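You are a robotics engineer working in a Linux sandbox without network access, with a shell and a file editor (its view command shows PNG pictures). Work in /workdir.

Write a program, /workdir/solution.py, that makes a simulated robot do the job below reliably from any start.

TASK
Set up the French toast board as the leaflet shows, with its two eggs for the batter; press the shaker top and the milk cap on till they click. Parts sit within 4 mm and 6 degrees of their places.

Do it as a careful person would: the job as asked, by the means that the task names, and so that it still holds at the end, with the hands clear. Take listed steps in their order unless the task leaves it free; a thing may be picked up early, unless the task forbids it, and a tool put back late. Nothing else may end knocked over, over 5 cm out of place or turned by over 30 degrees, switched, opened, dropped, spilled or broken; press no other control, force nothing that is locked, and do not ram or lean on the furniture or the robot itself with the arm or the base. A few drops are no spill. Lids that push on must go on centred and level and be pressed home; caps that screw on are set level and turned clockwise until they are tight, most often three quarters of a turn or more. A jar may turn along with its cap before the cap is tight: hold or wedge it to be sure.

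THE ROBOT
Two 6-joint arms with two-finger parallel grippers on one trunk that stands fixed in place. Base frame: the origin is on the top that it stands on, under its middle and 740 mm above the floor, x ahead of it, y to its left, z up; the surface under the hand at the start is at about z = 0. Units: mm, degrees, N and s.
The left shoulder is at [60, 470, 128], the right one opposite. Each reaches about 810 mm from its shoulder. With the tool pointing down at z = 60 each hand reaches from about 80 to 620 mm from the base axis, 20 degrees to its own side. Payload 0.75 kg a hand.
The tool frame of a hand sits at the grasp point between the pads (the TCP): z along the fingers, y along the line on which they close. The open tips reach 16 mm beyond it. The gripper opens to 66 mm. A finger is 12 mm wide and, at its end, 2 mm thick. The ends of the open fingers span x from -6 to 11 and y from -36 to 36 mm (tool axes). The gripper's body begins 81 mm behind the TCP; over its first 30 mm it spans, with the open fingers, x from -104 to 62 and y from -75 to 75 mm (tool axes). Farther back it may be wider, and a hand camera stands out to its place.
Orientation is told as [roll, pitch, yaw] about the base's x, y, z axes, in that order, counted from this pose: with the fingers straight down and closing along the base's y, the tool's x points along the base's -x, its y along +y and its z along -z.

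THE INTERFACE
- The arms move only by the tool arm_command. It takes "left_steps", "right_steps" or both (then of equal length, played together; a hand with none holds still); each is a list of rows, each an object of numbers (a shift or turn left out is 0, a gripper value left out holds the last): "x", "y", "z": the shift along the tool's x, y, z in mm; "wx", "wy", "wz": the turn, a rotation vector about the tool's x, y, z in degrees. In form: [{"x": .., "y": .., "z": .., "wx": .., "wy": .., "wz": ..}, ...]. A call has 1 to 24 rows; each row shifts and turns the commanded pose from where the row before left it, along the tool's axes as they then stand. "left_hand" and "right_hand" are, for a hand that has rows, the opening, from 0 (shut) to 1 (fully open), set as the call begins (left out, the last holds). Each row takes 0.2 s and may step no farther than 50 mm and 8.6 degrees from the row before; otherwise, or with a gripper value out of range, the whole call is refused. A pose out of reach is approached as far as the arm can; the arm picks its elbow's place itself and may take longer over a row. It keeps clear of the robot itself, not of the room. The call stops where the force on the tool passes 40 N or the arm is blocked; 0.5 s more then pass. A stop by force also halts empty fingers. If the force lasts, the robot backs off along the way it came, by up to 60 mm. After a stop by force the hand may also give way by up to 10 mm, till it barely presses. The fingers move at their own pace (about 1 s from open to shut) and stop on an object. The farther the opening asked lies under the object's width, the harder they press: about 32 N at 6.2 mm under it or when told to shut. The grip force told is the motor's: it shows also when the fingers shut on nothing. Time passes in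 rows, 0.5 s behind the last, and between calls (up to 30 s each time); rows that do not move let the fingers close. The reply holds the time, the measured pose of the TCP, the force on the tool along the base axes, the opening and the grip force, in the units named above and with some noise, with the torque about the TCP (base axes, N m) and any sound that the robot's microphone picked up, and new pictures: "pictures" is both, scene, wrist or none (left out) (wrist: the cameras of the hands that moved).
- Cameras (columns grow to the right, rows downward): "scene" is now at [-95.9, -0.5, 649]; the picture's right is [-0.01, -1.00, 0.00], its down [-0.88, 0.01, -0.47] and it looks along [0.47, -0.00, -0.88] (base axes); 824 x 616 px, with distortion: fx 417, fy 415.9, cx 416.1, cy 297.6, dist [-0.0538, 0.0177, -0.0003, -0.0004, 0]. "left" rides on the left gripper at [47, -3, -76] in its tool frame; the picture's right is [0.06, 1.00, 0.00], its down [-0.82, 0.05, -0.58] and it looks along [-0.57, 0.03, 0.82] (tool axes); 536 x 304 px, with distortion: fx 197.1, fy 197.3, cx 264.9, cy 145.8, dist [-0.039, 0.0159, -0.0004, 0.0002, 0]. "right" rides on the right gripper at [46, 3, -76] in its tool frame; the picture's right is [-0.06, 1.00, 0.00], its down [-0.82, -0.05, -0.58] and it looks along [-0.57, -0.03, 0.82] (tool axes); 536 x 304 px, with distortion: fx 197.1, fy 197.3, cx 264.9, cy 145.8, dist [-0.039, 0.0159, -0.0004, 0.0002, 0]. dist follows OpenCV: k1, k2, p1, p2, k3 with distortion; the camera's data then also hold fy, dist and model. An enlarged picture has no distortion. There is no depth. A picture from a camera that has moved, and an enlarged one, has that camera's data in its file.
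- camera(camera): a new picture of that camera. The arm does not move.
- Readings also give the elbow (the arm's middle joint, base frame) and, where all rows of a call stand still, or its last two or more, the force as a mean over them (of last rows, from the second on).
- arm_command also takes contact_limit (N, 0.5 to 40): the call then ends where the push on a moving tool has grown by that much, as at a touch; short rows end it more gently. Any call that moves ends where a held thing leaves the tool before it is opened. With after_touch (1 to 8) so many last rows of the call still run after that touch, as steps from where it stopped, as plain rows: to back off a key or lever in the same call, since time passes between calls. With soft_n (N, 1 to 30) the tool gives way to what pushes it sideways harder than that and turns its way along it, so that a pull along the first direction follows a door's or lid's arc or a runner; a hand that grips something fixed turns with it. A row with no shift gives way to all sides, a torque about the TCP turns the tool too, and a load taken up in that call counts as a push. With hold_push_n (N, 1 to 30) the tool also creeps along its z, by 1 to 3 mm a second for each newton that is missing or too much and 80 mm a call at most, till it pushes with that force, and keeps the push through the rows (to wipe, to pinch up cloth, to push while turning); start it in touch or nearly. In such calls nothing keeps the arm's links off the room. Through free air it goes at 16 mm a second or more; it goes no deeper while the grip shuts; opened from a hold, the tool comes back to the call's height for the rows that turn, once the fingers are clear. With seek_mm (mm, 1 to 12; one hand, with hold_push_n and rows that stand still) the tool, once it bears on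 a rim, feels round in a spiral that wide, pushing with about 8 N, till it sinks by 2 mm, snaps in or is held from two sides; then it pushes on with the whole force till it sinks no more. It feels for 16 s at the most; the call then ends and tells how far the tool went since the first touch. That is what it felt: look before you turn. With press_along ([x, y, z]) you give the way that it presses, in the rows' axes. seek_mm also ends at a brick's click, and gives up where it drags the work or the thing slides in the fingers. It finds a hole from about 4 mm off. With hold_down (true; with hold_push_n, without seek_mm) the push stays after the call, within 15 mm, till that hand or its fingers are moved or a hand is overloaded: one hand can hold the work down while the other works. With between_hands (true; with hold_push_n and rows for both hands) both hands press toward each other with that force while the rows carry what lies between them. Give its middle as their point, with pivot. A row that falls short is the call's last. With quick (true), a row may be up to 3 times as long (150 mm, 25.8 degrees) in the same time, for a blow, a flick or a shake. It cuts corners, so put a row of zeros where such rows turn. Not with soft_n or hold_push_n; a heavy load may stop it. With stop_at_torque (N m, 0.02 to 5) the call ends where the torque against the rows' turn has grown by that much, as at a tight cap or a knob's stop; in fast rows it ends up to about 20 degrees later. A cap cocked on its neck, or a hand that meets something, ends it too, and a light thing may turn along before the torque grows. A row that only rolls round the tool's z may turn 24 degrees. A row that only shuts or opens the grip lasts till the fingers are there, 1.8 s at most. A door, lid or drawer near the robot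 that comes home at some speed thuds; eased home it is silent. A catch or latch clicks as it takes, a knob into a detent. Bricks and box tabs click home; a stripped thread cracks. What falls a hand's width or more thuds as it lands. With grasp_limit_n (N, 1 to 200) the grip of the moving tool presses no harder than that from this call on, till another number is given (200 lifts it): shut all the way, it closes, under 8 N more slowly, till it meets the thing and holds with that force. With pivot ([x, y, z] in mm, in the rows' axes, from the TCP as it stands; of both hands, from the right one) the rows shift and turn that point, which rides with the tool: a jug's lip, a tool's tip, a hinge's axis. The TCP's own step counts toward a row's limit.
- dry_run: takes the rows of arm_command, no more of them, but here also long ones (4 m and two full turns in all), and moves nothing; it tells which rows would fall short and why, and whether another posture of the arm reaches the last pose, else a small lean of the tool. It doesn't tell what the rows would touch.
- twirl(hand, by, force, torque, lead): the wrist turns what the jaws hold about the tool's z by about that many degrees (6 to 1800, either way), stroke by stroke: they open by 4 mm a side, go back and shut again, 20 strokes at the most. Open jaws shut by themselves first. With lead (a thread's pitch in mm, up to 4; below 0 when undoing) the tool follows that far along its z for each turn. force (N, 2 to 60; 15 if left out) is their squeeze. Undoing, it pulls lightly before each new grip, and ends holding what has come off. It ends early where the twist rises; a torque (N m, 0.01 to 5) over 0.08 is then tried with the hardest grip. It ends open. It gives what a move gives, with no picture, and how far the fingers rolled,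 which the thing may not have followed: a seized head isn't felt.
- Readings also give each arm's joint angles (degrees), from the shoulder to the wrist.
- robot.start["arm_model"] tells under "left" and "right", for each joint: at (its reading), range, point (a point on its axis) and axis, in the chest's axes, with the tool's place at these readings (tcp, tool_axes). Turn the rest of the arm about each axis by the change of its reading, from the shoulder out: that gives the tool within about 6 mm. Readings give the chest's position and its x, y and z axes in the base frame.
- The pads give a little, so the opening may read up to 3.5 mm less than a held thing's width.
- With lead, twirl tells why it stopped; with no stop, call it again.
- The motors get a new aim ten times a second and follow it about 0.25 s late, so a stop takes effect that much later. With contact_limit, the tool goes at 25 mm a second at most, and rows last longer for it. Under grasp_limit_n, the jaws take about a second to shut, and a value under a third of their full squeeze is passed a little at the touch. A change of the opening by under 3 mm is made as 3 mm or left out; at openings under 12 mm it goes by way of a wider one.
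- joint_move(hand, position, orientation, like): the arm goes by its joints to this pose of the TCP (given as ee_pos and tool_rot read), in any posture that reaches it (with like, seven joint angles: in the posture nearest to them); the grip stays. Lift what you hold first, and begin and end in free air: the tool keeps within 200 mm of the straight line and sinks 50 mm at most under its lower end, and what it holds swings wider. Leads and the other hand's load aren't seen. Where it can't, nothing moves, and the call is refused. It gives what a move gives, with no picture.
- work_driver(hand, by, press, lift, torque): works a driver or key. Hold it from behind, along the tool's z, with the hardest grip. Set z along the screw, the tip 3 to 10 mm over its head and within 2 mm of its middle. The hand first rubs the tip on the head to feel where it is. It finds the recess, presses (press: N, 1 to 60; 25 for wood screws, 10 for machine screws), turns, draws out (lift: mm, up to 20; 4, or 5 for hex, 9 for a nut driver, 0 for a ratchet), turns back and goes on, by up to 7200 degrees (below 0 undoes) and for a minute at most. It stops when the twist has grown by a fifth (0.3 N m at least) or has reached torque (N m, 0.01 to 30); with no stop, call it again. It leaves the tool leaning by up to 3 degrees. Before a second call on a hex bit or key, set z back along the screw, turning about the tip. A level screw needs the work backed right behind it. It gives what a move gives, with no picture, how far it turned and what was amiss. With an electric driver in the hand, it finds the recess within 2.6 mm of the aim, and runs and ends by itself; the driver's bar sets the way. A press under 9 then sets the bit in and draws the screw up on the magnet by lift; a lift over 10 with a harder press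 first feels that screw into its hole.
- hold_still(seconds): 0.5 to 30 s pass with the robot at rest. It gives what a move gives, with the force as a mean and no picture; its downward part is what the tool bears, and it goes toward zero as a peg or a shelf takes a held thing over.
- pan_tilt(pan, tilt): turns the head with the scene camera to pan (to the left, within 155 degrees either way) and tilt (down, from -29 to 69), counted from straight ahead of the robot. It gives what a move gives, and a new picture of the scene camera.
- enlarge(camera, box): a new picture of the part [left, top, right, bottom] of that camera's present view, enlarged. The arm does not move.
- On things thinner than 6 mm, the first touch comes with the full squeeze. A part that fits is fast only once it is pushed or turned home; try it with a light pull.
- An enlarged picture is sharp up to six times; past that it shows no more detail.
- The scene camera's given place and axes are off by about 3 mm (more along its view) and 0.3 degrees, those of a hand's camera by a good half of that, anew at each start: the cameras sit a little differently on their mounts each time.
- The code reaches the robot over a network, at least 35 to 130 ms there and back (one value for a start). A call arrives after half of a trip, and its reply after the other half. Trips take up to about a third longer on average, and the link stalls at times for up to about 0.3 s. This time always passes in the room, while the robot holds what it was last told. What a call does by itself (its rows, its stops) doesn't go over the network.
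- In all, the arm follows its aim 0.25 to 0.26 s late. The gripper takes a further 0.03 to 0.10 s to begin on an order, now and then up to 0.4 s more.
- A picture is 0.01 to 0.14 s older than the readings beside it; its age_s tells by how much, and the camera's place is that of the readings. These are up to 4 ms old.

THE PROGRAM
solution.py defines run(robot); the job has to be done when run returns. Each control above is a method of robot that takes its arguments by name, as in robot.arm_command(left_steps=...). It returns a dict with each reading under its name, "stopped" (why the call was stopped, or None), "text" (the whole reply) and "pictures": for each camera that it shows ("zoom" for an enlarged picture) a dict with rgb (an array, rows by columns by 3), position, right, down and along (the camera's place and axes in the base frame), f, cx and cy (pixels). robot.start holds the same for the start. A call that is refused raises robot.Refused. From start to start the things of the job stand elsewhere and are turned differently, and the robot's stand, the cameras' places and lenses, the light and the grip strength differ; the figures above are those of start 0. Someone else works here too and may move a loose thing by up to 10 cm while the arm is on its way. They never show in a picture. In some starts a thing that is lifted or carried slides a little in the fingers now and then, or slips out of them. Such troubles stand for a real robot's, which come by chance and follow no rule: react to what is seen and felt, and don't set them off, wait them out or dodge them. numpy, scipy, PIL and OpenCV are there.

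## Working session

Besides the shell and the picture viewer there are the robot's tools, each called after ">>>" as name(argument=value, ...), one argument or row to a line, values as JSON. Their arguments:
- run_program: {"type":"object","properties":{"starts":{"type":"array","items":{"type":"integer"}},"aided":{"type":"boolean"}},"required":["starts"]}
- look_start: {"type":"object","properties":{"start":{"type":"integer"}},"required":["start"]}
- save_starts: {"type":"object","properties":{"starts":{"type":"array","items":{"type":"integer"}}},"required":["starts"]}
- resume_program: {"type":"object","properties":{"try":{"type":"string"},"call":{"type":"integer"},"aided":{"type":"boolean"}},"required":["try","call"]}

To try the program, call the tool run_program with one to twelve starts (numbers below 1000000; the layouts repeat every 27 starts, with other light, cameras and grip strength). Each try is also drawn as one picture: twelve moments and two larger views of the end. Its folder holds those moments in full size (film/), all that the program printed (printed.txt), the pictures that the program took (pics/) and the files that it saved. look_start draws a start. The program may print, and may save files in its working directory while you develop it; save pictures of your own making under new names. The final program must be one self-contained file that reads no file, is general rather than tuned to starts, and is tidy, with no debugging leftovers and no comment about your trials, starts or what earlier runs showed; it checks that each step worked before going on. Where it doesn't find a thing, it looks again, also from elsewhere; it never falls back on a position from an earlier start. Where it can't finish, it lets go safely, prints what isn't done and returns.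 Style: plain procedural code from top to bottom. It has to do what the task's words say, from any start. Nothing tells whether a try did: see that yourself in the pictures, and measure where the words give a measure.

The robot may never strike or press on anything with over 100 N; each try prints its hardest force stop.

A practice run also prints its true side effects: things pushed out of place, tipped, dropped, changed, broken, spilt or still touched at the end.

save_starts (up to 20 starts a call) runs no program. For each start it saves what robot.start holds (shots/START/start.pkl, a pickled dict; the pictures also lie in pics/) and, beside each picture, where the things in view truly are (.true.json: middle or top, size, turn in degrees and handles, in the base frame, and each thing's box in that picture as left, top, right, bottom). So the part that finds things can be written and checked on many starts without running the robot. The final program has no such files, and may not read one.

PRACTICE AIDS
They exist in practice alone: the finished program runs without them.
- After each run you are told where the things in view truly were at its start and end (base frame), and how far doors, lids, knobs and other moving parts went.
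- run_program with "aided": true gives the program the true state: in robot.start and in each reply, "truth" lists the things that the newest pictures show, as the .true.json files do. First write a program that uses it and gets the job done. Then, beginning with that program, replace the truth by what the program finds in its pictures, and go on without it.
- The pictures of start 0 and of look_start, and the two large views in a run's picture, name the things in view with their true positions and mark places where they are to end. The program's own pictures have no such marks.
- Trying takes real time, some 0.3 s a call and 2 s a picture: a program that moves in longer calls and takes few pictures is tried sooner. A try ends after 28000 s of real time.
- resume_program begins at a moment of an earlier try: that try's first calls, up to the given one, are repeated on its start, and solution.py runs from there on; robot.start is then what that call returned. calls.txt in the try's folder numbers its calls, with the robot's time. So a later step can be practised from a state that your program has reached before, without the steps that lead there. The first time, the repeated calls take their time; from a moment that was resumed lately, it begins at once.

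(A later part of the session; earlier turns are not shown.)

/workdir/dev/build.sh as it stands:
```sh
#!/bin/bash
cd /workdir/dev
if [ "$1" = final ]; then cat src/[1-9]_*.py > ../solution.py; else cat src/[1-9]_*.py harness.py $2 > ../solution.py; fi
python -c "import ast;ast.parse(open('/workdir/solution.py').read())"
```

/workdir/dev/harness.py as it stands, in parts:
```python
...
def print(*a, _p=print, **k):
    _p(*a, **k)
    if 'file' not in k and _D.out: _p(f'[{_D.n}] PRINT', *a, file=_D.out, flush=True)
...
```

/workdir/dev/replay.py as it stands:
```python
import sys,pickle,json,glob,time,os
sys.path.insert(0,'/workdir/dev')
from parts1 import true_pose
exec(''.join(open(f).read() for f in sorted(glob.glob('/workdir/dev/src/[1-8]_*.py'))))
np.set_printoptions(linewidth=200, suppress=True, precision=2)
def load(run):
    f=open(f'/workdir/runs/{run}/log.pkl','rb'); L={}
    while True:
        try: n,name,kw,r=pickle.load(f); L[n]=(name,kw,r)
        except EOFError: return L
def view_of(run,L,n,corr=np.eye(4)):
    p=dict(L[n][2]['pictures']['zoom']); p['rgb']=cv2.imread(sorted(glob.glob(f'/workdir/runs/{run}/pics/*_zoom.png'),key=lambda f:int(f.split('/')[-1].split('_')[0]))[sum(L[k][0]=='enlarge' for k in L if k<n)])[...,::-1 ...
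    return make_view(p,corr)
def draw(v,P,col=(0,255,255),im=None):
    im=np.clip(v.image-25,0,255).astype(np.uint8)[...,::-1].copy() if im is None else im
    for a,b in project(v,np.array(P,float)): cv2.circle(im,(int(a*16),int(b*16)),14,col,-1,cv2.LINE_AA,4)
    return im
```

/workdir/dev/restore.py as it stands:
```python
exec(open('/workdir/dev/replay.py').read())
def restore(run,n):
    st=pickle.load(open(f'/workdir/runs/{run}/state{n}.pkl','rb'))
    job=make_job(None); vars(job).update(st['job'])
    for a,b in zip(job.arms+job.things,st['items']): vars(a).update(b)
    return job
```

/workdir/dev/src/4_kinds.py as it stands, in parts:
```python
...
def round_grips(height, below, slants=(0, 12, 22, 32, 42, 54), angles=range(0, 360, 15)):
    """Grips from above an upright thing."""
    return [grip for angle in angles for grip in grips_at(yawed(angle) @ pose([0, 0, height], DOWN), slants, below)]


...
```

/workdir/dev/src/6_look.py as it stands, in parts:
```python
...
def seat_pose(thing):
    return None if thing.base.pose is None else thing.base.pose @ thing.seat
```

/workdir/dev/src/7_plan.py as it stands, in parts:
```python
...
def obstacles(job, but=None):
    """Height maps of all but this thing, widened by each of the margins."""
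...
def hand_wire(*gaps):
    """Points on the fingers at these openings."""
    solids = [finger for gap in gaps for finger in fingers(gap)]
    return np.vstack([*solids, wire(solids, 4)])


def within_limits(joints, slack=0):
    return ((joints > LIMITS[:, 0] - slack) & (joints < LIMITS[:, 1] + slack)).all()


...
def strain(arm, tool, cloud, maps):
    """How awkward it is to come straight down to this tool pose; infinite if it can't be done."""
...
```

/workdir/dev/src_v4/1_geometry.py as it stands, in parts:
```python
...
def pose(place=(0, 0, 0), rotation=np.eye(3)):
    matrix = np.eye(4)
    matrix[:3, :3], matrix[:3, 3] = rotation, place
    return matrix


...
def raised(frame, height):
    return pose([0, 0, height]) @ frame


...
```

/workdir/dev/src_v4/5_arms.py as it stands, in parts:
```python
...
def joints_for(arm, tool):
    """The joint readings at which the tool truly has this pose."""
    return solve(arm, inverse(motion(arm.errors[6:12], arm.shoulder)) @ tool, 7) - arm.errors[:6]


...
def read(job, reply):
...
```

View /workdir/dev/a.png

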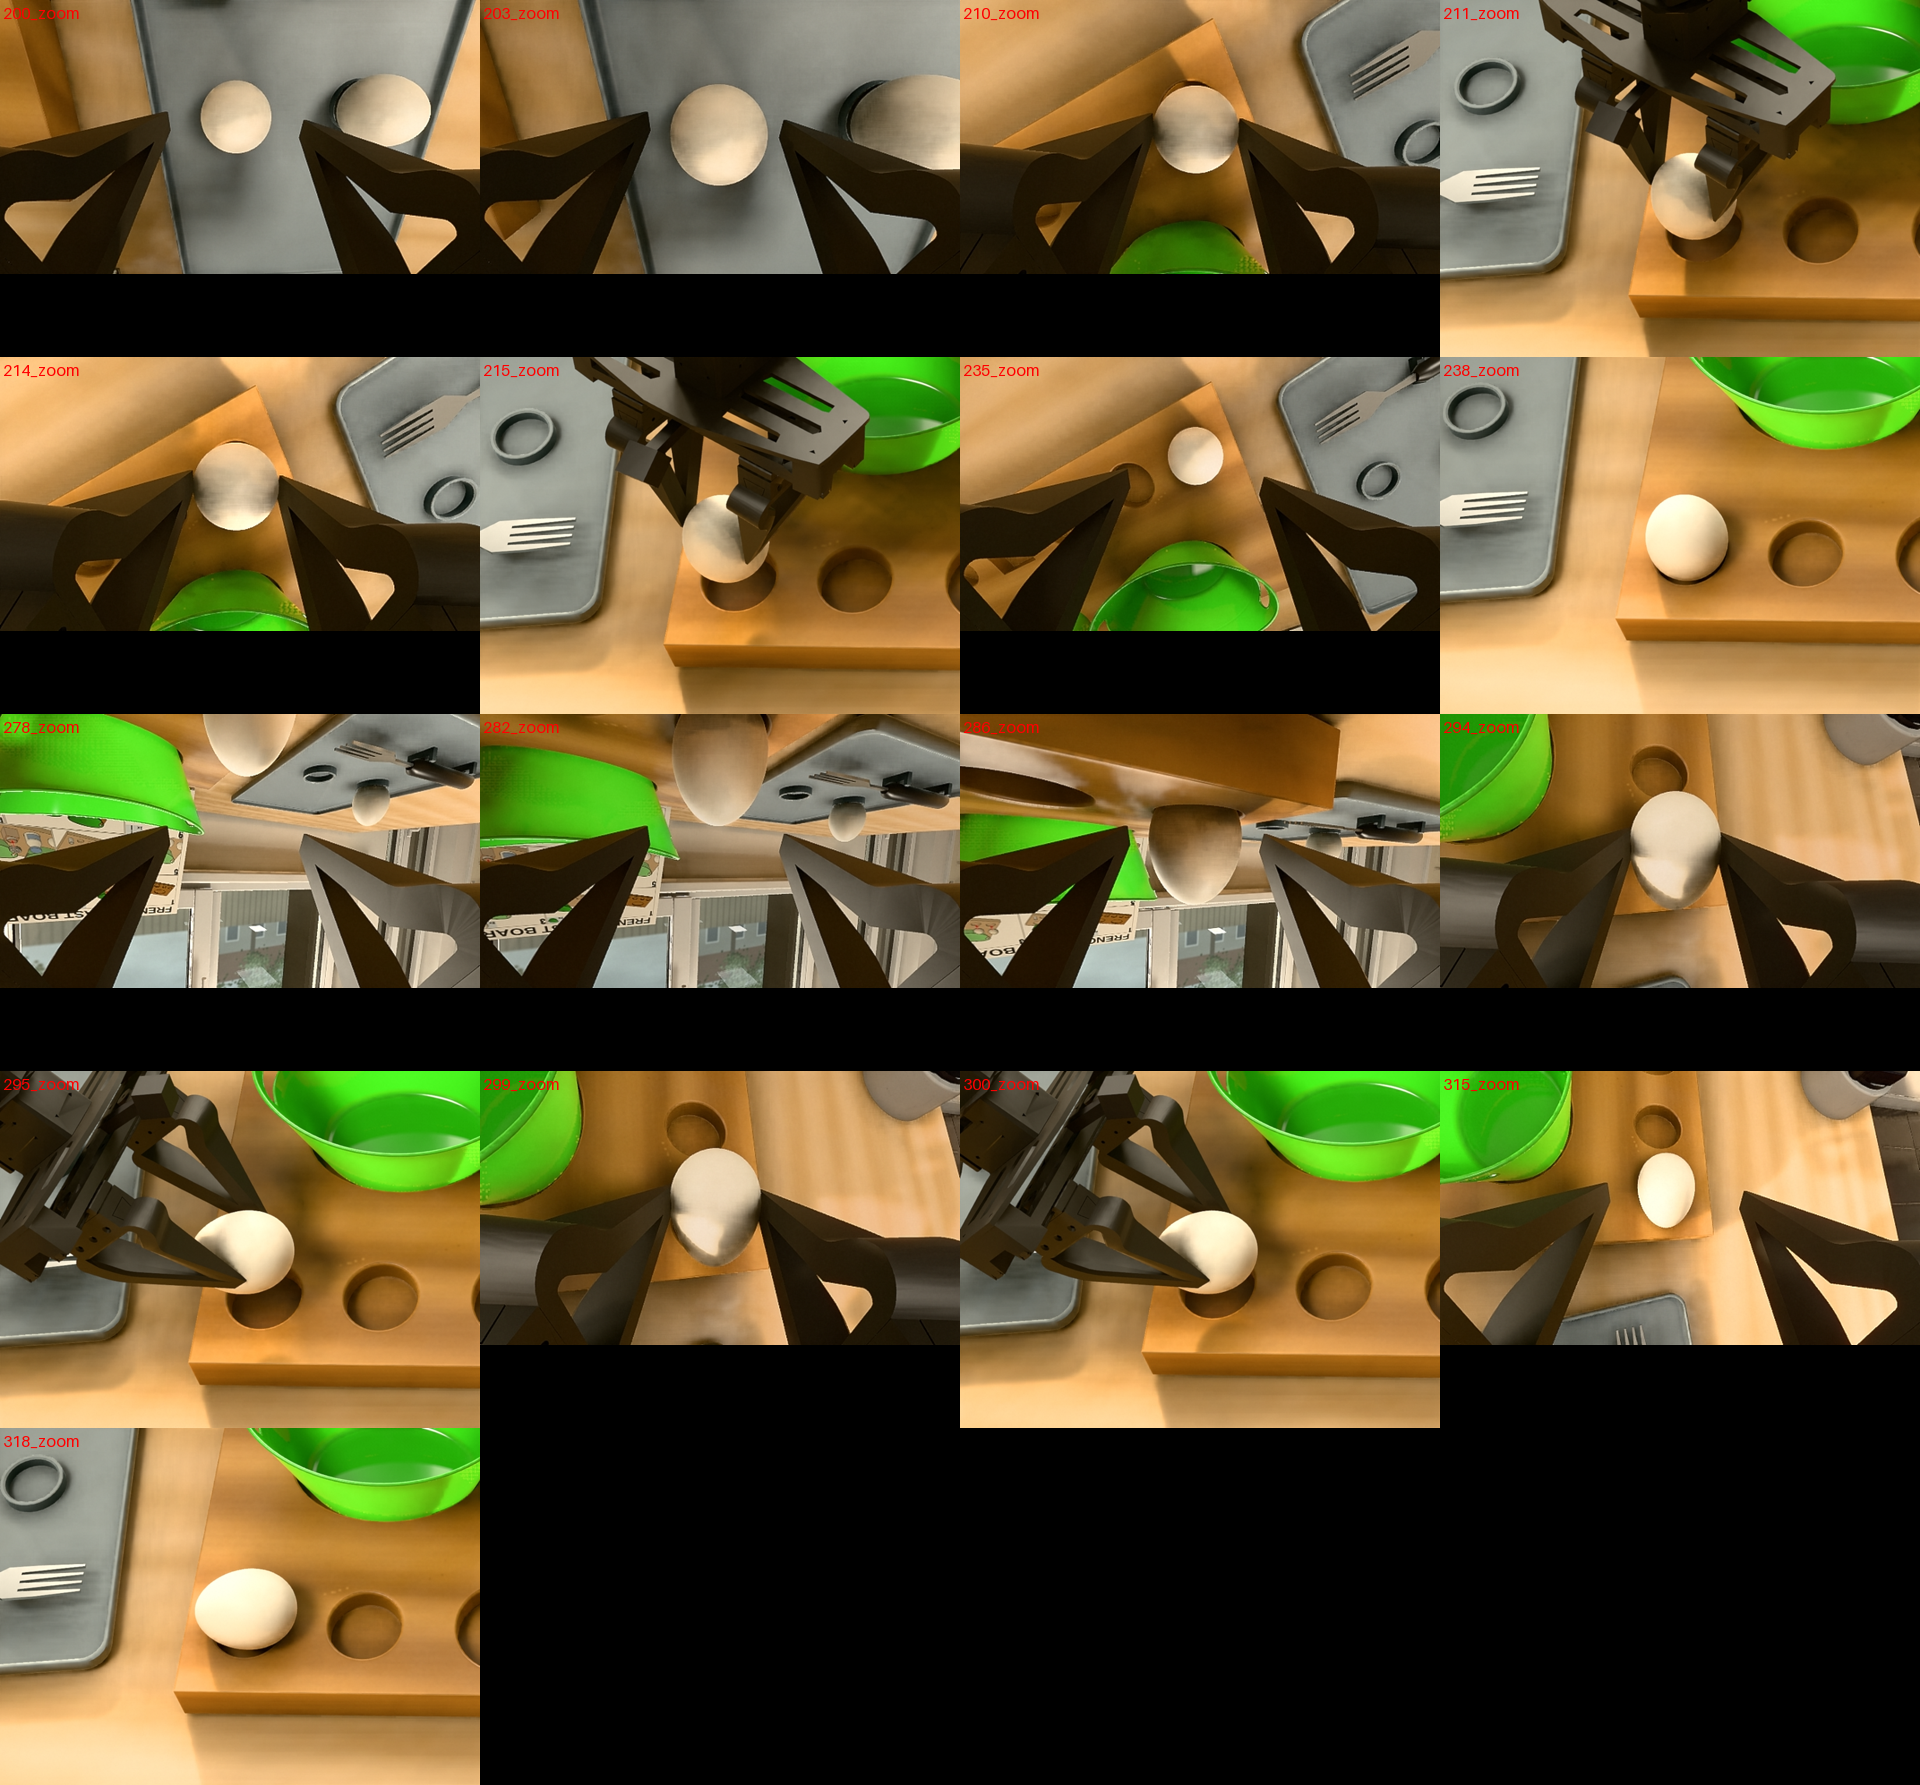

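View /workdir/dev/b.png

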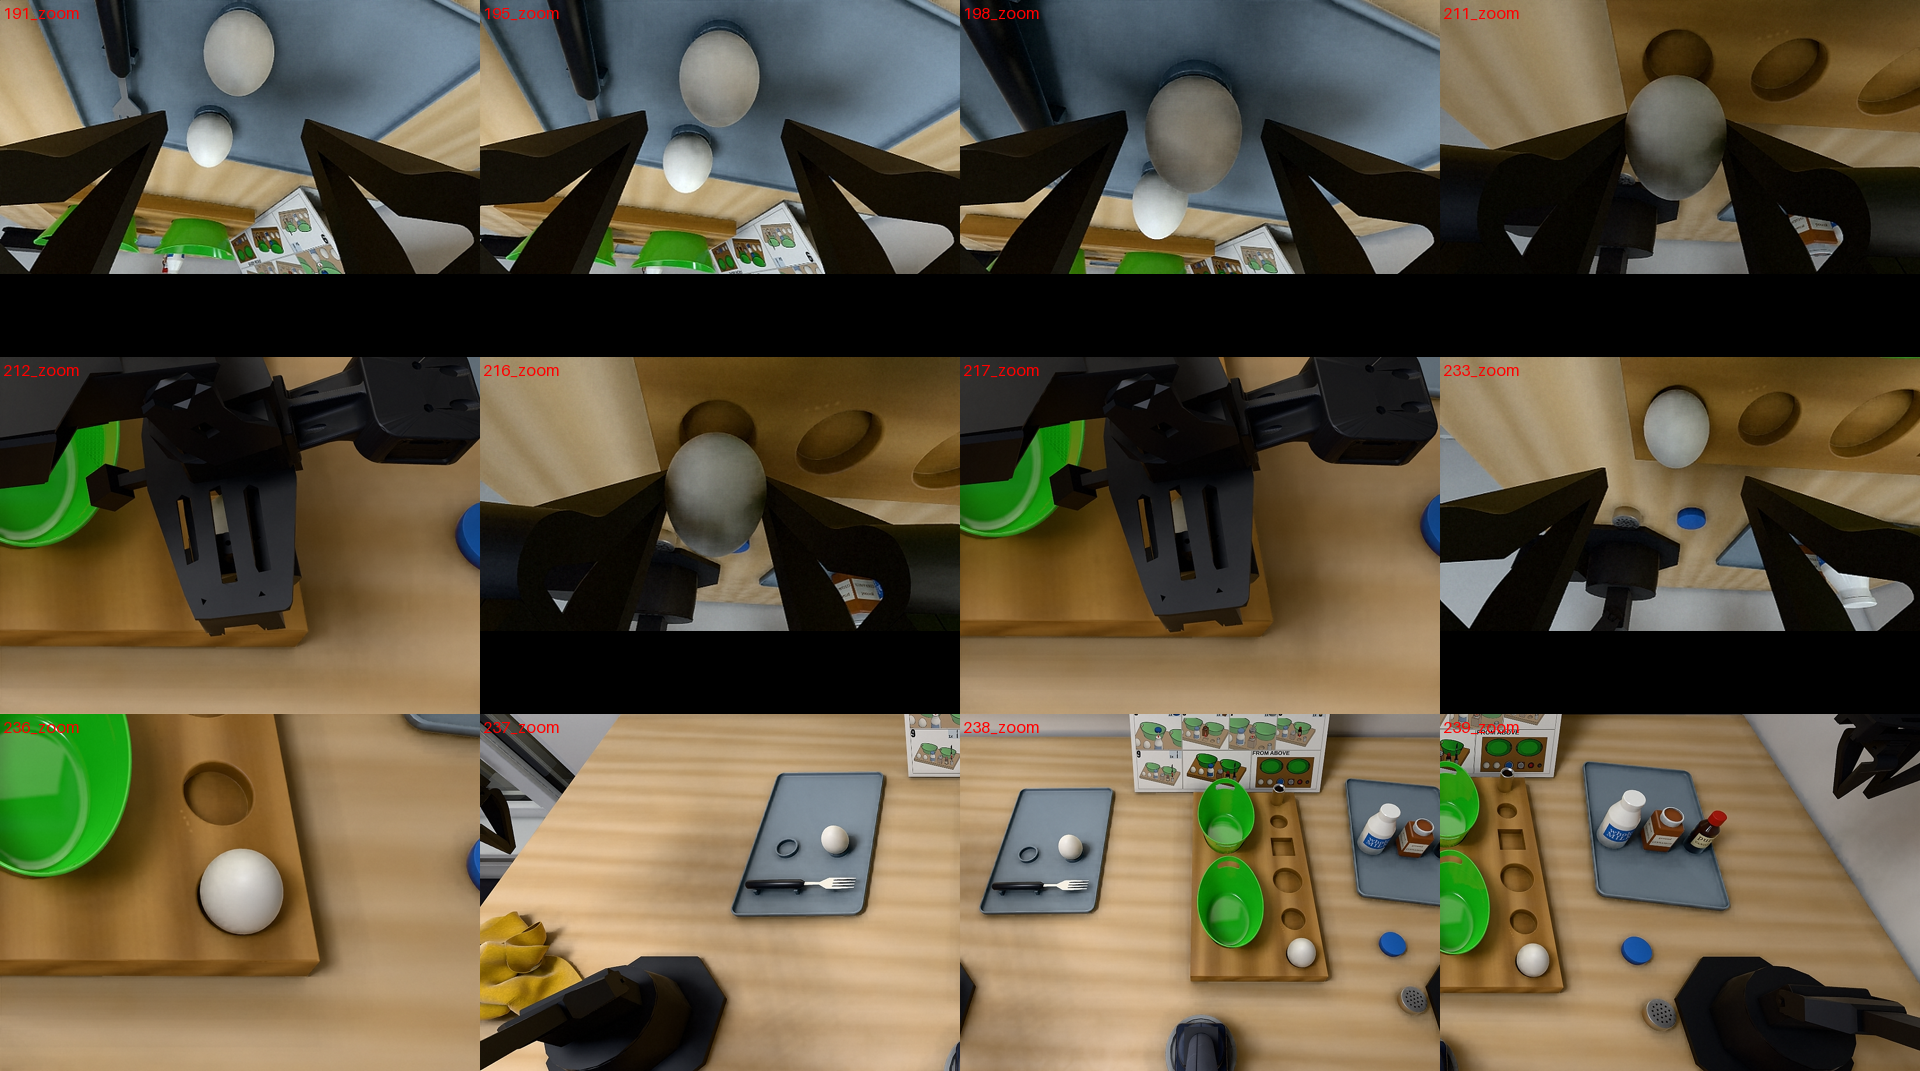

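```bash
cd /workdir; cp -r dev/src dev/src_v5; dev/build.sh dev; cat dev/src/5_arms.py
```

```text
# The arms. Joints are waist, shoulder, elbow, forearm roll, wrist pitch and wrist roll.

LIMITS = np.array([[-170, 170], [-95, 66], [24, 165], [-165, 165], [12, 120], [-168, 168]])
DEAD_BAND = np.array([0.24, 0, 0.4, 0.08, 0.08, 0.22])
STIFFNESS = np.array([43, 265, 227, 10, 37, 10]) * 1000.0  # N mm per radian
# Spread of the joints' offsets, the arm's stand and the camera's mount, and its growth per look
ERROR_SPREAD = np.array([1.5, 0.8, 0.8, 3, 2, 2, 4, 4, 1, 0.1, 0.1, 0.4, 1.2, 1.2, 1.2, 0.2, 0.2, 0.2])
ERROR_DRIFT = np.array([0.05, 0.08, 0.08, 0.1, 0.1, 0.1, 0.4, 0.4, 0.4, *[0] * 9])
STAND = shape(blocks=[lathe((112, 0), (112, 24)), lathe((68, 0), (68, 165))])
UPPER_ARM = shape(blocks=[box((-22, 22), (-30, 30), (120, 320)), box((-22, 85), (-35, 35), (275, 325))])
FOREARM = shape(blocks=[box((-25, 25), (-30, 30), (0, 320))])


def make_arm(name, side, park):
    return Record(name=name, side=side, shoulder=np.array([60, 470 * side, 128]), park=pose(park, DOWN),
                  errors=np.zeros(18), covariance=np.diag(ERROR_SPREAD ** 2), way=np.zeros(6),
                  sag=np.array([0, 0.25, -0.5, 0, 0, 0]), held=None)


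def links(arm, joints):
    """The frames of upper arm, forearm and tool at these joint readings."""
    upper = pose(arm.shoulder, turn([0, 0, -arm.side * joints[0]]) @ turn([0, joints[1], 0]))
    fore = upper @ pose([59.55, 0, 300], turn([0, joints[2], 0]))
    wrist = turn([0, 0, -arm.side * joints[3]]) @ turn([0, joints[4], 0]) @ turn([0, 0, -arm.side * joints[5]])
    return upper, fore, fore @ pose([0, 0, 300], wrist) @ pose([0, 0, 199.7])


def solve(arm, tool, least_bend=0):
    """The joint readings at which the tool reads as this pose, or the nearest to it."""
    x, y, z = tool[:3, 3] - 199.7 * tool[:3, 2] - arm.shoulder
    bend = np.arccos(np.clip((x * x + y * y + z * z - 305.85 ** 2 - 300 ** 2) / (600 * 305.85), -1, 1))
    bend = max(bend, np.radians(least_bend))
    lean = np.arctan2(np.hypot(x, y), z) - np.arctan2(300 * np.sin(bend), 305.85 + 300 * np.cos(bend))
    waist, lean, bend = np.degrees([np.arctan2(y, x), lean, bend])
    wrist = (turn([0, 0, waist]) @ turn([0, lean + bend, 0])).T @ tool[:3, :3]
    forearm, roll = np.degrees(np.arctan2([wrist[1, 2], wrist[2, 1]], [wrist[0, 2], -wrist[2, 0]]))
    return np.array([-arm.side * waist, lean - 11.23, bend + 11.23,
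                     -arm.side * forearm, tilt(wrist[:, 2]), -arm.side * roll])


def true_tool(arm, joints, errors):
    return motion(errors[6:12], arm.shoulder) @ links(arm, joints + errors[:6])[2]


def tool_pose(arm):
    return true_tool(arm, arm.joints, arm.errors)


def joints_for(arm, tool):
    """The joint readings at which the tool truly has this pose."""
    return solve(arm, inverse(motion(arm.errors[6:12], arm.shoulder)) @ tool, 7) - arm.errors[:6]


def camera_correction(arm, errors):
    mount = motion(errors[12:], np.array([47, 0, -76]))
    return true_tool(arm, arm.joints, errors) @ mount @ inverse(links(arm, arm.joints)[2])


def arm_bodies(arm):
    upper, fore, _ = links(arm, arm.joints + arm.errors[:6])
    return [(STAND, pose(arm.shoulder * [1, 1, 0])), (UPPER_ARM, upper), (FOREARM, fore),
            (shape(blocks=fingers(arm.gap) + GRIPPER_BODY), tool_pose(arm))]


def read(job, reply):
    for arm in job.arms:
        rotation = Rotation.from_euler("xyz", reply[f"{arm.name}_tool_rot"], degrees=True).as_matrix()
        arm.joints = solve(arm, pose(reply[f"{arm.name}_ee_pos"], rotation @ DOWN))
        arm.gap = reply[f"{arm.name}_finger_gap"]
    job.clicks += any(sound in str(reply.get("heard")) for sound in ("click", "snap"))
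    return reply


def lead(arm, joints, way):
    """How far the command has to lead joints that move this way. The shoulder's load grows with the reach."""
    reach = np.hypot(*(apply(links(arm, joints)[1], [0, 0, 300]) - arm.shoulder)[:2])
    return arm.sag + DEAD_BAND * way + [0, reach * (1.35 * way[1] - 3) / 1000, 0, 0, 0, 0]


def aim_for(arm, joints, before):
    """The command that brings the joints here, allowing for their sag and friction."""
    arm.way = np.where(np.abs(joints - before) > 0.02, np.sign(joints - before), arm.way)
    return np.maximum(joints + lead(arm, joints, arm.way), LIMITS[:, 0] - 8)


def arrive(job, arm, aim, reply, gain=1):
    """Takes in the reply to a move, and this share of the miss as sag."""
    read(job, reply)
    stopped = "out of reach" if "out of reach" in reply["text"] else reply["stopped"]
    arm.aim = arm.joints + lead(arm, arm.joints, np.zeros(6)) if stopped else aim
    if arm.held is not None and ("left the tool" in str(reply["stopped"]) or arm.gap < arm.least_gap):
        arm.held = None
        raise Setback(f"the {arm.name} hand has lost its hold")
    if stopped:
        raise Setback(f"the {arm.name} arm was stopped: {stopped}")
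    arm.sag = arm.sag + gain * (aim - arm.joints - lead(arm, arm.joints, arm.way))
    return reply


def swing(job, arm, tool):
    """Goes to this pose by the joints, in legs so short that the robot takes no way of its own."""
    goal = joints_for(arm, tool)
    legs = int(np.abs(goal - arm.joints)[:5].max() / 60) + 1
    for joints in np.linspace(arm.joints, goal, legs + 1)[1:]:
        aim = aim_for(arm, joints, arm.joints)
        order = links(arm, aim)[2]
        angles = Rotation.from_matrix(order[:3, :3] @ DOWN).as_euler("xyz", degrees=True)
        reply = job.robot.joint_move(hand=arm.name, position=order[:3, 3].tolist(),
                                     orientation=angles.tolist(), like=np.insert(aim, 2, 0).tolist())
        arrive(job, arm, aim, reply)


def rows_through(arm, aims):
    """The rows that take the command through these joint angles."""
    tools, rows = [links(arm, aim)[2] for aim in (arm.aim, *aims)], []
    for start, end in zip(tools, tools[1:]):
        rows.append(dict(zip(("x", "y", "z", "wx", "wy", "wz"), twist_of(inverse(start) @ end, np.zeros(3)).tolist())))
    return rows


def follow(job, arm, path, gain=1, **options):
    """Leads the tool through these true poses."""
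    path = list(path)
    while path:
        aims, before = [arm.aim], arm.joints
        while path and len(aims) < 20:
            joints = joints_for(arm, path.pop(0))
            aim, before = aim_for(arm, joints, before), joints
            pieces = int(span(links(arm, aims[-1])[2], links(arm, aim)[2]) / 40) + 1
            aims += list(np.linspace(aims[-1], aim, pieces + 1)[1:])
        reply = job.robot.arm_command(**{f"{arm.name}_steps": rows_through(arm, aims[1:])}, **options)
        arrive(job, arm, aim, reply, gain)
    return reply


def in_reach(job, arm, tool):
    """Asks the robot whether the arm can swing to above this pose and go down to it."""
    above, *below = (joints_for(arm, raised(tool, height)) for height in (50, 25, -4))
    rows = rows_through(arm, [*np.linspace(arm.aim, above, 14)[1:], *below])
    return "fall short" not in job.robot.dry_run(**{f"{arm.name}_steps": rows})["text"]


def glide(job, arm, tool, stride=18, **options):
    return follow(job, arm, paced([tool_pose(arm), tool], stride), **options)


def settle(job, arm, tool, tolerance):
    for _ in range(6):
        miss = twist_of(tool @ inverse(tool_pose(arm)), tool[:3, 3])
        if np.linalg.norm(miss[:3]) < tolerance and np.linalg.norm(miss[3:]) < 1:
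            return
        follow(job, arm, between(tool_pose(arm), tool, (0.5, 1)), 0.6)


def park(job, arm):
    swing(job, arm, arm.park)


def set_fingers(job, arm, gap, squeeze=200):
    return read(job, job.robot.arm_command(**{f"{arm.name}_steps": [{}] * 7, f"{arm.name}_hand": gap / 66},
                                           grasp_limit_n=squeeze))
```

>>> run_program(
  starts=[209,211],
  aided=true,
)

```text
start 209: the program ran to its end; ended at 1492 s after 828 calls; force stops 0; side effects: none; picture: runs/035_start209/film.png
truly, at the start (base frame, mm): station board middle [310.0, -93.0, 36.0], turned 0.0 degrees; dipping tub middle [473.0, 302.0, 42.0], turned -89.0 degrees; dipping tub middle [494.0, -431.0, 42.0], turned -98.0 degrees; white egg middle [360.0, 346.0, 32.0], turned -89.0 degrees; white egg middle [361.0, 256.0, 32.0], turned -89.0 degrees; small milk bottle middle [386.0, -347.0, 59.0], turned -98.0 degrees; square cinnamon shaker middle [376.0, -421.0, 44.0], turned -98.0 degrees; vanilla bottle middle [367.0, -488.0, 49.0], turned -98.0 degrees; beating fork middle [281.0, 300.0, 18.0], turned -179.0 degrees; milk bottle cap middle [173.0, -332.0, 6.0], turned 2.0 degrees; shaker top middle [79.0, -336.0, 8.0], turned 46.0 degrees; french toast board leaflet middle [630.0, -60.0, 133.0], turned -90.0 degrees; egg tray middle [385.0, 301.0, 8.0], turned -89.0 degrees; milk and spice tray middle [406.0, -419.0, 6.0], turned -98.0 degrees
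truly, at the end (base frame, mm): station board middle [310.0, -93.0, 36.0], turned 0.0 degrees; dipping tub middle [406.0, -49.0, 54.0], turned 180.0 degrees; dipping tub middle [215.0, -47.0, 54.0], turned 0.0 degrees; white egg middle [145.0, -162.0, 44.0], turned -105.0 degrees; white egg middle [361.0, 256.0, 32.0], turned -89.0 degrees; small milk bottle middle [386.0, -347.0, 59.0], turned -98.0 degrees; square cinnamon shaker middle [376.0, -421.0, 44.0], turned -98.0 degrees; vanilla bottle middle [367.0, -488.0, 49.0], turned -98.0 degrees; beating fork middle [281.0, 299.0, 18.0], turned -179.0 degrees; milk bottle cap middle [173.0, -332.0, 6.0], turned 2.0 degrees; shaker top middle [79.0, -336.0, 8.0], turned 46.0 degrees; yellow napkin middle [136.0, 699.0, 24.0], its own corners [[103.0, 729.0, 1.0], [124.0, 581.0, 5.0], [165.0, 725.0, 59.0], [144.0, 823.0, -11.0]], 22% lying open; milk and spice tray middle [406.0, -419.0, 6.0], turned -98.0 degrees; egg tray middle [385.0, 301.0, 8.0], turned -89.0 degrees
Setback: there is no way to bring the egg to its place
Setback: there is no way to bring the egg to its place
Setback: there is no way to bring the egg to its place
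Setback: there is no way to bring the egg to its place
Setback: there is no way to bring the egg to its place
Setback: there is no way to bring the egg to its place
Setback: there is no way to bring the egg to its place
Setback: there is no way to bring the egg to its place
Setback: there is no way to bring the egg to its place
Setback: there is no way to bring the egg to its place
Setback: there is no way to bring the egg to its place
Setback: there is no way to bring the egg to its place
Not done: egg, milk, cap, shaker, top, vanilla, fork

start 211: the program ran to its end; ended at 839 s after 711 calls; force stops 0; side effects: none; picture: runs/035_start211/film.png
truly, at the start (base frame, mm): station board middle [322.0, -3.0, 36.0], turned -91.0 degrees; dipping tub middle [474.0, 370.0, 42.0], turned -85.0 degrees; dipping tub middle [463.0, -347.0, 42.0], turned -87.0 degrees; white egg middle [358.0, 405.0, 32.0], turned -85.0 degrees; white egg middle [365.0, 315.0, 32.0], turned -85.0 degrees; small milk bottle middle [342.0, -285.0, 59.0], turned -87.0 degrees; square cinnamon shaker middle [345.0, -359.0, 44.0], turned -87.0 degrees; vanilla bottle middle [348.0, -427.0, 49.0], turned -87.0 degrees; beating fork middle [283.0, 353.0, 18.0], turned -175.0 degrees; milk bottle cap middle [126.0, -301.0, 6.0], turned -170.0 degrees; shaker top middle [253.0, -381.0, 12.0], turned 34.0 degrees; milk and spice tray middle [375.0, -351.0, 6.0], turned -87.0 degrees; french toast board leaflet middle [630.0, -10.0, 133.0], turned -90.0 degrees; egg tray middle [387.0, 362.0, 8.0], turned -85.0 degrees
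truly, at the end (base frame, mm): station board middle [322.0, -3.0, 36.0], turned -91.0 degrees; dipping tub middle [368.0, 91.0, 54.0], turned -93.0 degrees; dipping tub middle [366.0, -98.0, 54.0], turned -91.0 degrees; white egg middle [256.0, 98.0, 44.0], turned -130.0 degrees; white egg middle [256.0, 163.0, 44.0], turned -114.0 degrees; small milk bottle middle [254.0, 20.0, 71.0], turned -92.0 degrees; square cinnamon shaker middle [254.0, -56.0, 56.0], turned 0.0 degrees; vanilla bottle middle [252.0, -121.0, 61.0], turned -90.0 degrees; beating fork middle [253.0, -175.0, 118.0], turned -90.0 degrees; milk bottle cap middle [254.0, 20.0, 123.0], turned 126.0 degrees; shaker top middle [254.0, -56.0, 91.0], turned 82.0 degrees; yellow napkin middle [136.0, 749.0, 24.0], its own corners [[103.0, 779.0, 1.0], [124.0, 631.0, 5.0], [165.0, 775.0, 59.0], [144.0, 873.0, -11.0]], 22% lying open; milk and spice tray middle [375.0, -351.0, 6.0], turned -87.0 degrees; egg tray middle [387.0, 362.0, 8.0], turned -85.0 degrees
Setback: the right hand has lost its hold
The board is set up.
```

```bash
cd /workdir; grep -v "    go" runs/035_start209/debug.txt | awk -F'[][]' '$2>=155 && $2<=262' | cut -c1-220 | head -90; ls runs/035_start209/*.pkl; echo; grep -E "egg|SEAT" runs/035_start211/debug.txt | grep -v SURVEY | cut -c1-220 | head -50
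```

```text
[157] SURVEY boa 0.92 tra 0.90 tra 0.87 tub 0.97 tub 0.96 egg 0.86 egg 0.91 mil 0.81 cap 0.96 sha 0.88 top 0.77 van 0.78 for 0.87 tra 0.90 tra 0.87
[157] SEAT tub [-0.3  0.3 -0.2  0.1  0.4  0.1] True False
[159] PLAN egg left gap 66 tilt 22 q [ 10.   2. 131.  29.  43. -86.] -> [ 81.  50.  49.   3.  62. -10.] 2.7s total 242s pics 55
[160]   fingers (66,) gap 65.7 force 0.0
[163]   cal left share 0.64 n 333 d [-0.3 -0.8  0.7 -0.1  0.   0. ] off [-0.  -0.  -0.5  0.9 -1.3 -0.3]
[163]   fit spot egg 1 share 1.00/1.00 n 55 d [ 1.1 -1.1  1.   0.  -0.   0. ] [364.1 345.2   5.4] yaw 0.5 tilt 0.0 | e-t [ 4.2 -0.8  1.4] yaw -89.0 tilt 0 z 4.0
[167]   cal left share 0.66 n 310 d [-0.1 -0.1  0.5  0.   0.   0. ] off [-0.1  0.  -0.5  0.9 -1.3 -0.3]
[167]   fit spot egg 1 share 1.00/1.00 n 62 d [-0.   0.3 -0.1  0.  -0.   0. ] [364.2 345.5   5.3] yaw 0.6 tilt 0.0 | e-t [ 4.2 -0.5  1.3] yaw -89.0 tilt 0 z 4.0
[170]   cal left share 0.71 n 222 d [ 0.  -0.5  0.3 -0.  -0.1  0. ] off [-0.1  0.1 -0.6  0.9 -1.3 -0.4]
[170]   fit spot egg 1 share 0.92/0.92 n 75 d [ 0.3  0.3 -0.7 -0.   0.   0. ] [364.4 345.8   4.6] yaw 0.6 tilt 0.0 | e-t [ 4.4 -0.2  0.5] yaw -89.0 tilt 0 z 4.0
[172]   fingers (0, 9) gap 41.1 force 7.7
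[178]   cal left share 0.76 n 208 d [ 0.1  0.4 -2.2  0.2  0.1  0. ] off [-0.  -0.1 -0.5  0.8 -1.4 -0.4]
[179]   fit check_hold egg 2 share 0.79/0.53 n 82 d [-0.3  1.8 -1.  -0.3 -0.5 -0.4] [ 148.4 -161.9   57.6] yaw -15.2 tilt 0.8 | e-t [2.  0.1 0.6] yaw -106.0 tilt 1 z 57.0
[182]   cal left share 0.81 n 193 d [ 0.2  0.2  0.3 -0.  -0.   0. ] off [-0.  -0.  -0.6  0.9 -1.4 -0.4]
[183]   fit check_hold egg 2 share 0.79/0.49 n 84 d [-1.4 -0.6 -2.1 -1.1 -2.   0.2] [ 147.9 -161.7   42.4] yaw -15.1 tilt 0.3 | e-t [1.7 0.3 0.4] yaw -105.0 tilt 0 z 42.0
[193]   LOWER 0.4
[194]   fingers (66,) gap 66.0 force 0.1
[198]   cal left share 0.87 n 294 d [-0.1  0.1 -0.  -0.   0.  -0. ] off [-0.  -0.  -0.6  0.8 -1.4 -0.4]
[201]   fit measure egg 2 share 1.00/1.00 n 125 d [ 0.3 -1.7 -0.8  0.4  0.6 -0. ] [ 146.5 -162.8   15.7] yaw -15.2 tilt 0.8 | e-t [ 1.8 -1.1 -0.3] yaw -105.0 tilt 0 z 16.0
[204] SURVEY boa 0.91 tra 0.90 tra 0.87 tub 0.97 tub 0.96 egg 0.98 egg 0.90 mil 0.81 cap 0.96 sha 0.88 top 0.77 van 0.78 for 0.87 tra 0.90 tra 0.87
[204] SEAT egg [ -0.7  -1.3  -0.3   0.5   0.7 -15.1] True False
[204] PLAN egg None 2.1s total 305s pics 67
[252] PRINT Setback: there is no way to bring the egg to its place
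[256]   fit search egg 1 share 1.00/1.00 n 78 d [-2.8 -1.2  0.3 -0.   0.   0.3] [364.1 255.8   4.3] yaw 0.3 tilt 0.0 | e-t [ 3.1 -0.2  0.3] yaw -89.0 tilt 0 z 4.0
[256]   fit search egg 1 share 1.00/1.00 n 78 d [-0.1 -0.1  0.2 -0.   0.   0.1] [364.  255.7   4.5] yaw 0.3 tilt 0.0 | e-t [ 3.  -0.2  0.5] yaw -89.0 tilt 0 z 4.0
[256] SURVEY boa 0.91 tra 0.91 tra 0.87 tub 0.97 tub 0.96 egg 0.98 egg 0.00 mil 0.81 cap 0.96 sha 0.88 top 0.77 van 0.78 for 0.87 tra 0.91 tra 0.87
[256] PLAN egg None 2.0s total 446s pics 71
runs/035_start209/log.pkl
runs/035_start209/state107.pkl
runs/035_start209/state157.pkl
runs/035_start209/state204.pkl
runs/035_start209/state256.pkl
runs/035_start209/state308.pkl
runs/035_start209/state360.pkl
runs/035_start209/state412.pkl
runs/035_start209/state464.pkl
runs/035_start209/state516.pkl
runs/035_start209/state568.pkl
runs/035_start209/state59.pkl
runs/035_start209/state620.pkl
runs/035_start209/state672.pkl
runs/035_start209/state724.pkl
runs/035_start209/state776.pkl
runs/035_start209/state828.pkl

[31]   fit search egg 1 share 0.99/0.99 n 86 d [-1.  -0.8  0.6 -0.   0.  -0.2] [369.  313.2   4.4] yaw -0.2 tilt 0.0 | e-t [ 4.  -1.8  0.4] yaw -85.0 tilt 0 z 4.0
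[31]   fit search egg 1 share 1.00/1.00 n 86 d [-0.1 -0.1  0.2 -0.   0.  -0.1] [368.9 313.1   4.6] yaw -0.3 tilt 0.0 | e-t [ 3.9 -1.8  0.6] yaw -85.0 tilt 0 z 4.0
[32]   fit search egg 1 share 1.00/1.00 n 87 d [-2.5 -0.9  0.3 -0.   0.  -0.2] [361.5 403.    4.3] yaw -0.2 tilt 0.0 | e-t [ 3.5 -1.9  0.3] yaw -85.0 tilt 0 z 4.0
[32]   fit search egg 1 share 1.00/1.00 n 87 d [-0.1 -0.1  0.1 -0.   0.  -0. ] [361.4 402.9   4.5] yaw -0.3 tilt 0.0 | e-t [ 3.4 -2.   0.5] yaw -85.0 tilt 0 z 4.0
[118] SEAT tub [  0.3   0.4  -1.1   0.6  -0.6 177.5] True False
[165] SEAT tub [ -0.7  -0.4  -1.3  -0.3   0.9 179.3] True False
[167] PLAN egg left gap 66 tilt 12 q [ 23.  14. 111.   8.  63.  27.] -> [ 54.  17. 105.   8.  67.  28.] 2.8s total 247s pics 62
[171]   fit spot egg 1 share 1.00/1.00 n 42 d [ 0.1  0.1 -0.2  0.  -0.   0. ] [368.9 313.3   4.4] yaw -0.3 tilt 0.0 | e-t [ 3.9 -1.7  0.4] yaw -85.0 tilt 0 z 4.0
[175]   fit spot egg 1 share 1.00/1.00 n 50 d [-0.  0.  0. -0. -0.  0.] [368.9 313.3   4.4] yaw -0.3 tilt 0.0 | e-t [ 3.9 -1.6  0.4] yaw -85.0 tilt 0 z 4.0
[178]   fit spot egg 1 share 1.00/1.00 n 70 d [ 0.1 -0.1  0.4 -0.  -0.   0. ] [369.  313.3   4.8] yaw -0.3 tilt 0.0 | e-t [ 4.  -1.7  0.8] yaw -85.0 tilt 0 z 4.0
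[185]   fit check_hold egg 2 share 0.94/0.83 n 124 d [-0.1  0.4 -4.   0.9  8.7  0.3] [258.1 162.   40. ] yaw -31.1 tilt 1.4 | e-t [ 2.6 -1.4  1. ] yaw -114.0 tilt 2 z 39.0
[189]   fit check_hold egg 2 share 0.97/0.97 n 125 d [ 0.   0.1 -0.2  0.9  0.2  0. ] [259.1 160.9  41.9] yaw -30.5 tilt 1.0 | e-t [ 2.4 -1.5  0.9] yaw -114.0 tilt 2 z 41.0
[208]   fit measure egg 2 share 1.00/1.00 n 113 d [ 0.5  0.4 -0.1 -0.5  0.6 -0. ] [258.3 161.4  16. ] yaw -30.6 tilt 0.8 | e-t [ 2.7 -1.5  0. ] yaw -114.0 tilt 0 z 16.0
[211] SEAT egg [-0.6 -0.1  0.  -0.8  0.1 60.1] True False
[213] PLAN egg left gap 66 tilt 12 q [ 19.   3. 126. -11.  52. 124.] -> [ 68.  22.  97. -10.  64. 124.] 2.2s total 296s pics 74
[217]   fit spot egg 1 share 0.98/0.98 n 49 d [ 1.   0.2  0.1 -0.  -0.  -0. ] [362.4 403.1   4.6] yaw -0.3 tilt 0.0 | e-t [ 4.4 -1.9  0.6] yaw -85.0 tilt 0 z 4.0
[221]   fit spot egg 1 share 0.96/0.96 n 57 d [ 0.1 -0.1  0.  -0.  -0.  -0. ] [362.5 403.    4.6] yaw -0.3 tilt 0.1 | e-t [ 4.5 -1.9  0.6] yaw -85.0 tilt 0 z 4.0
[224]   fit spot egg 1 share 0.96/0.96 n 76 d [ 0.2 -0.1 -0.2 -0.  -0.  -0. ] [362.7 402.9   4.3] yaw -0.3 tilt 0.1 | e-t [ 4.7 -2.   0.3] yaw -85.0 tilt 0 z 4.0
[234]   fit check_hold egg 2 share 0.97/0.97 n 100 d [ 0.6  0.7 -0.  -0.4  0.8  0. ] [256.6  94.4  47. ] yaw -45.9 tilt 0.7 | e-t [ 2.9 -1.5 -0. ] yaw -130.0 tilt 0 z 47.0
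[239]   fit check_hold egg 2 share 0.98/0.98 n 95 d [-0.1  0.1  0.1 -0.4 -0.3  0. ] [257.7  96.5  41.1] yaw -45.8 tilt 0.4 | e-t [ 2.6 -1.4  0.1] yaw -130.0 tilt 1 z 41.0
[257]   fit measure egg 2 share 1.00/1.00 n 123 d [-0.3 -0.3  0.8 -0.1  0.1 -0. ] [257.8  95.6  17. ] yaw -45.6 tilt 0.2 | e-t [ 1.8 -2.3  1. ] yaw -130.0 tilt 0 z 16.0
[260] SEAT egg [ 0.1  0.1  1.  -0.2 -0.1 45. ] True False
[344] SEAT milk [  0.1  -1.    0.3  -0.1   0.1 179.7] True False
[391] SEAT cap [   0.2    0.5    1.3   -0.4   -0.  -150. ] True False
[425] SEAT cap [   0.3    0.4    0.4   -0.4    0.  -150. ] True True
[477] SEAT shaker [  -0.6   -0.4    1.    -0.1    0.3 -179.4] True False
[527] SEAT top [  0.2  -0.5   0.4   0.2   0.1 -44.9] True False
[566] SEAT top [ -0.   -0.5  -1.    0.1  -0.1 -44.9] True True
[614] SEAT vanilla [  0.7  -0.6  -0.9  -0.2   0.1 179.8] True False
[679] SEAT fork [   2.3    0.1   -1.5    1.2    0.5 -150.4] False False
[711] SEAT fork [   0.9    1.4   -0.9    1.3    1.  -179.7] True False
```

```bash
cd /workdir/dev; cat > t.py <<'EOF'
exec(open('/workdir/dev/restore.py').read())
job=restore('035_start209',204)
def in_reach(*a): return True
for p in job.parts: print(p.name, None if p.pose is None else p.pose[:3,3].round(1))
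egg=job.parts[3]; seat=seat_pose(egg); print(seat[:3,3])
maps=obstacles(job,egg); cloud=hand_wire(66,55,44)
for arm in job.arms:
    print(arm.name, arm.errors.round(1))
    for nm,fr in (('origin',egg.pose),('seat',seat)):
        for sl in (0,12,22,32,42,54):
            r=[]
            for g in round_grips(26,10.5,(sl,)):
                T=fr@g; q=joints_for(arm,T); qa=joints_for(arm,raised(T,60))
                s=strain(arm,T,cloud,maps)
                r.append('%.0f'%s if s<99 else ('L' if not within_limits(q) or not within_limits(qa) else 'e' if q[2]<32 else 'c'))
            print(nm,sl,' '.join(r))
EOF
python t.py
```

```text
tub [217.3 -47.3  16. ]
tub [407.1 -48.6  15.8]
egg [ 146.5 -162.8   15.7]
egg [364.1 255.8   4.5]
milk [ 387.1 -347.9    4.6]
cap [ 174.5 -332.8   -0.2]
shaker [ 376.9 -420.9    4.9]
top [  80.7 -336.8   -0.7]
vanilla [ 368.  -488.6    4.3]
fork [283.9 388.4  17.8]
[ 212.17 -161.59   16.  ]
left [-0.  -0.  -0.6  0.8 -1.4 -0.4 -2.6  2.8 -1.  -0.   0.   0.   1.   0.4 -0.3 -0.   0.1 -0. ]
origin 0 0 1 0 0 0 0 0 0 0 0 0 0 0 0 1 0 1 0 L 0 L 0 1 0 1 0 0 0 0 0 0 0 0 0 0 0 0 0 0 1 0 1 0 L 0 L 0 1
origin 12 0 1 0 1 0 0 0 0 0 0 0 0 0 0 1 0 1 0 L 1 L 1 1 0 1 0 0 0 0 0 0 0 0 0 0 0 0 0 0 1 0 2 0 L 0 L 0 2
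origin 22 1 1 1 1 1 1 0 1 1 1 1 1 1 1 1 1 1 1 2 1 L 1 1 1 1 1 1 1 1 1 1 1 0 1 1 1 1 1 1 1 1 2 1 L 1 L 1 2
origin 32 1 2 1 1 1 1 1 1 1 1 1 1 1 1 1 1 2 2 3 3 4 3 2 2 1 1 1 1 1 1 1 1 1 1 1 1 1 1 1 2 1 3 1 L 1 L 1 3
origin 42 2 3 2 2 2 2 1 2 1 1 1 1 1 2 3 2 c 2 c L L L 3 3 2 2 2 2 1 1 1 1 1 2 2 2 2 2 2 3 2 4 2 L 2 L 2 4
origin 54 L L c 4 c 3 c 3 c 2 c 2 c 2 c 3 c 3 c 6 c L c 4 c 3 c 3 c 2 c 2 c 3 c 3 c 3 c 4 L L L L L L L L
seat 0 L L L L L L L L L L L L L L L L L L L L L L L L L L L L L L L L L L L L L L L L L L L L L L L L
seat 12 L L L L L L L L L L L L L L L L L L L L L L L L L L L L L L L L L L L L L L L L L L L L L L L L
seat 22 L L L L L L L L L L L L c L L c c L L L L L L L L L L L L L L L L L L L L L L L L L L L L L L L
seat 32 L L L L L L L L c c c c c c L c c c c c c L L L L L L L L L L L L L L L L L L L L L L L L L L L
seat 42 L L L L L L L L c c c c c c L c c c c c c c L L L L L L L L L L L L L L L L L L L L L L L L L L
seat 54 L L L L L L c c c c c c c c L L c c c c c c c c L L L L L L L L L L L L L L L L L L L L L L L L
right [ 0.1 -0.3 -0.2 -0.3 -0.4  0.7 -1.3  1.1  0.3  0.1  0.   0.  -0.8  0.8  0.2 -0.2 -0.2 -0. ]
origin 0 L L L L L L L L L L L L L L L L L L L L L L L L L L L L L L L L L L L L L L L L L L L L L L L L
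origin 12 L L L L L L L L L L L L L L L L L L L L L L L L L L L L L L L L L L L L L L L L L L L L L L L L
origin 22 L L L L L L L L L L L L L L L L L L L L L L L L L L L L L L L L L L L L L L L L L L L L L L L L
origin 32 L L L L L L L L L L L L L L L L L L L L L L L L L L L L L L L L L L L L L L L L L L L L L L L L
origin 42 L L L L L L L L L L L L L L L L L L L L L L L L L L L L L L L L L L L L L L L L L L L L L L L L
origin 54 L L L L L L L L L L L L L L L L L L L L L L L L L L L L L L L L L L L L L L L L L L L L L L L L
seat 0 c c c c c c 1 3 3 L c c c c c c 3 c 3 3 c c c c c c c c c c 3 1 L 3 c c c c c c c 3 3 3 c c c c
seat 12 c c c c c c c c 3 L c L c c c c c c c c c c c c c 3 c 3 4 3 2 2 L c c c c c c c 3 3 1 1 3 3 3 c
seat 22 c c c c c c c c c L c L c c c c c c c c c c c c c 4 4 4 2 2 5 4 L c c c c c c c 4 4 2 1 2 2 3 4
seat 32 c c c c c c c L c L c L c c c c c c c c c c c c 4 4 2 2 3 5 c c L c c c c c c c 4 4 1 2 2 2 2 4
seat 42 c c c c c c c L c L c L c c c c c c c c c c c c 4 5 5 c c c c c L L c c c c 5 5 5 5 1 2 1 2 4 5
seat 54 c c c c c c L L L L L L c c c c c c c c c c c c c c c c c c c c L L c c c c 6 6 5 6 3 3 c 2 c 4
```

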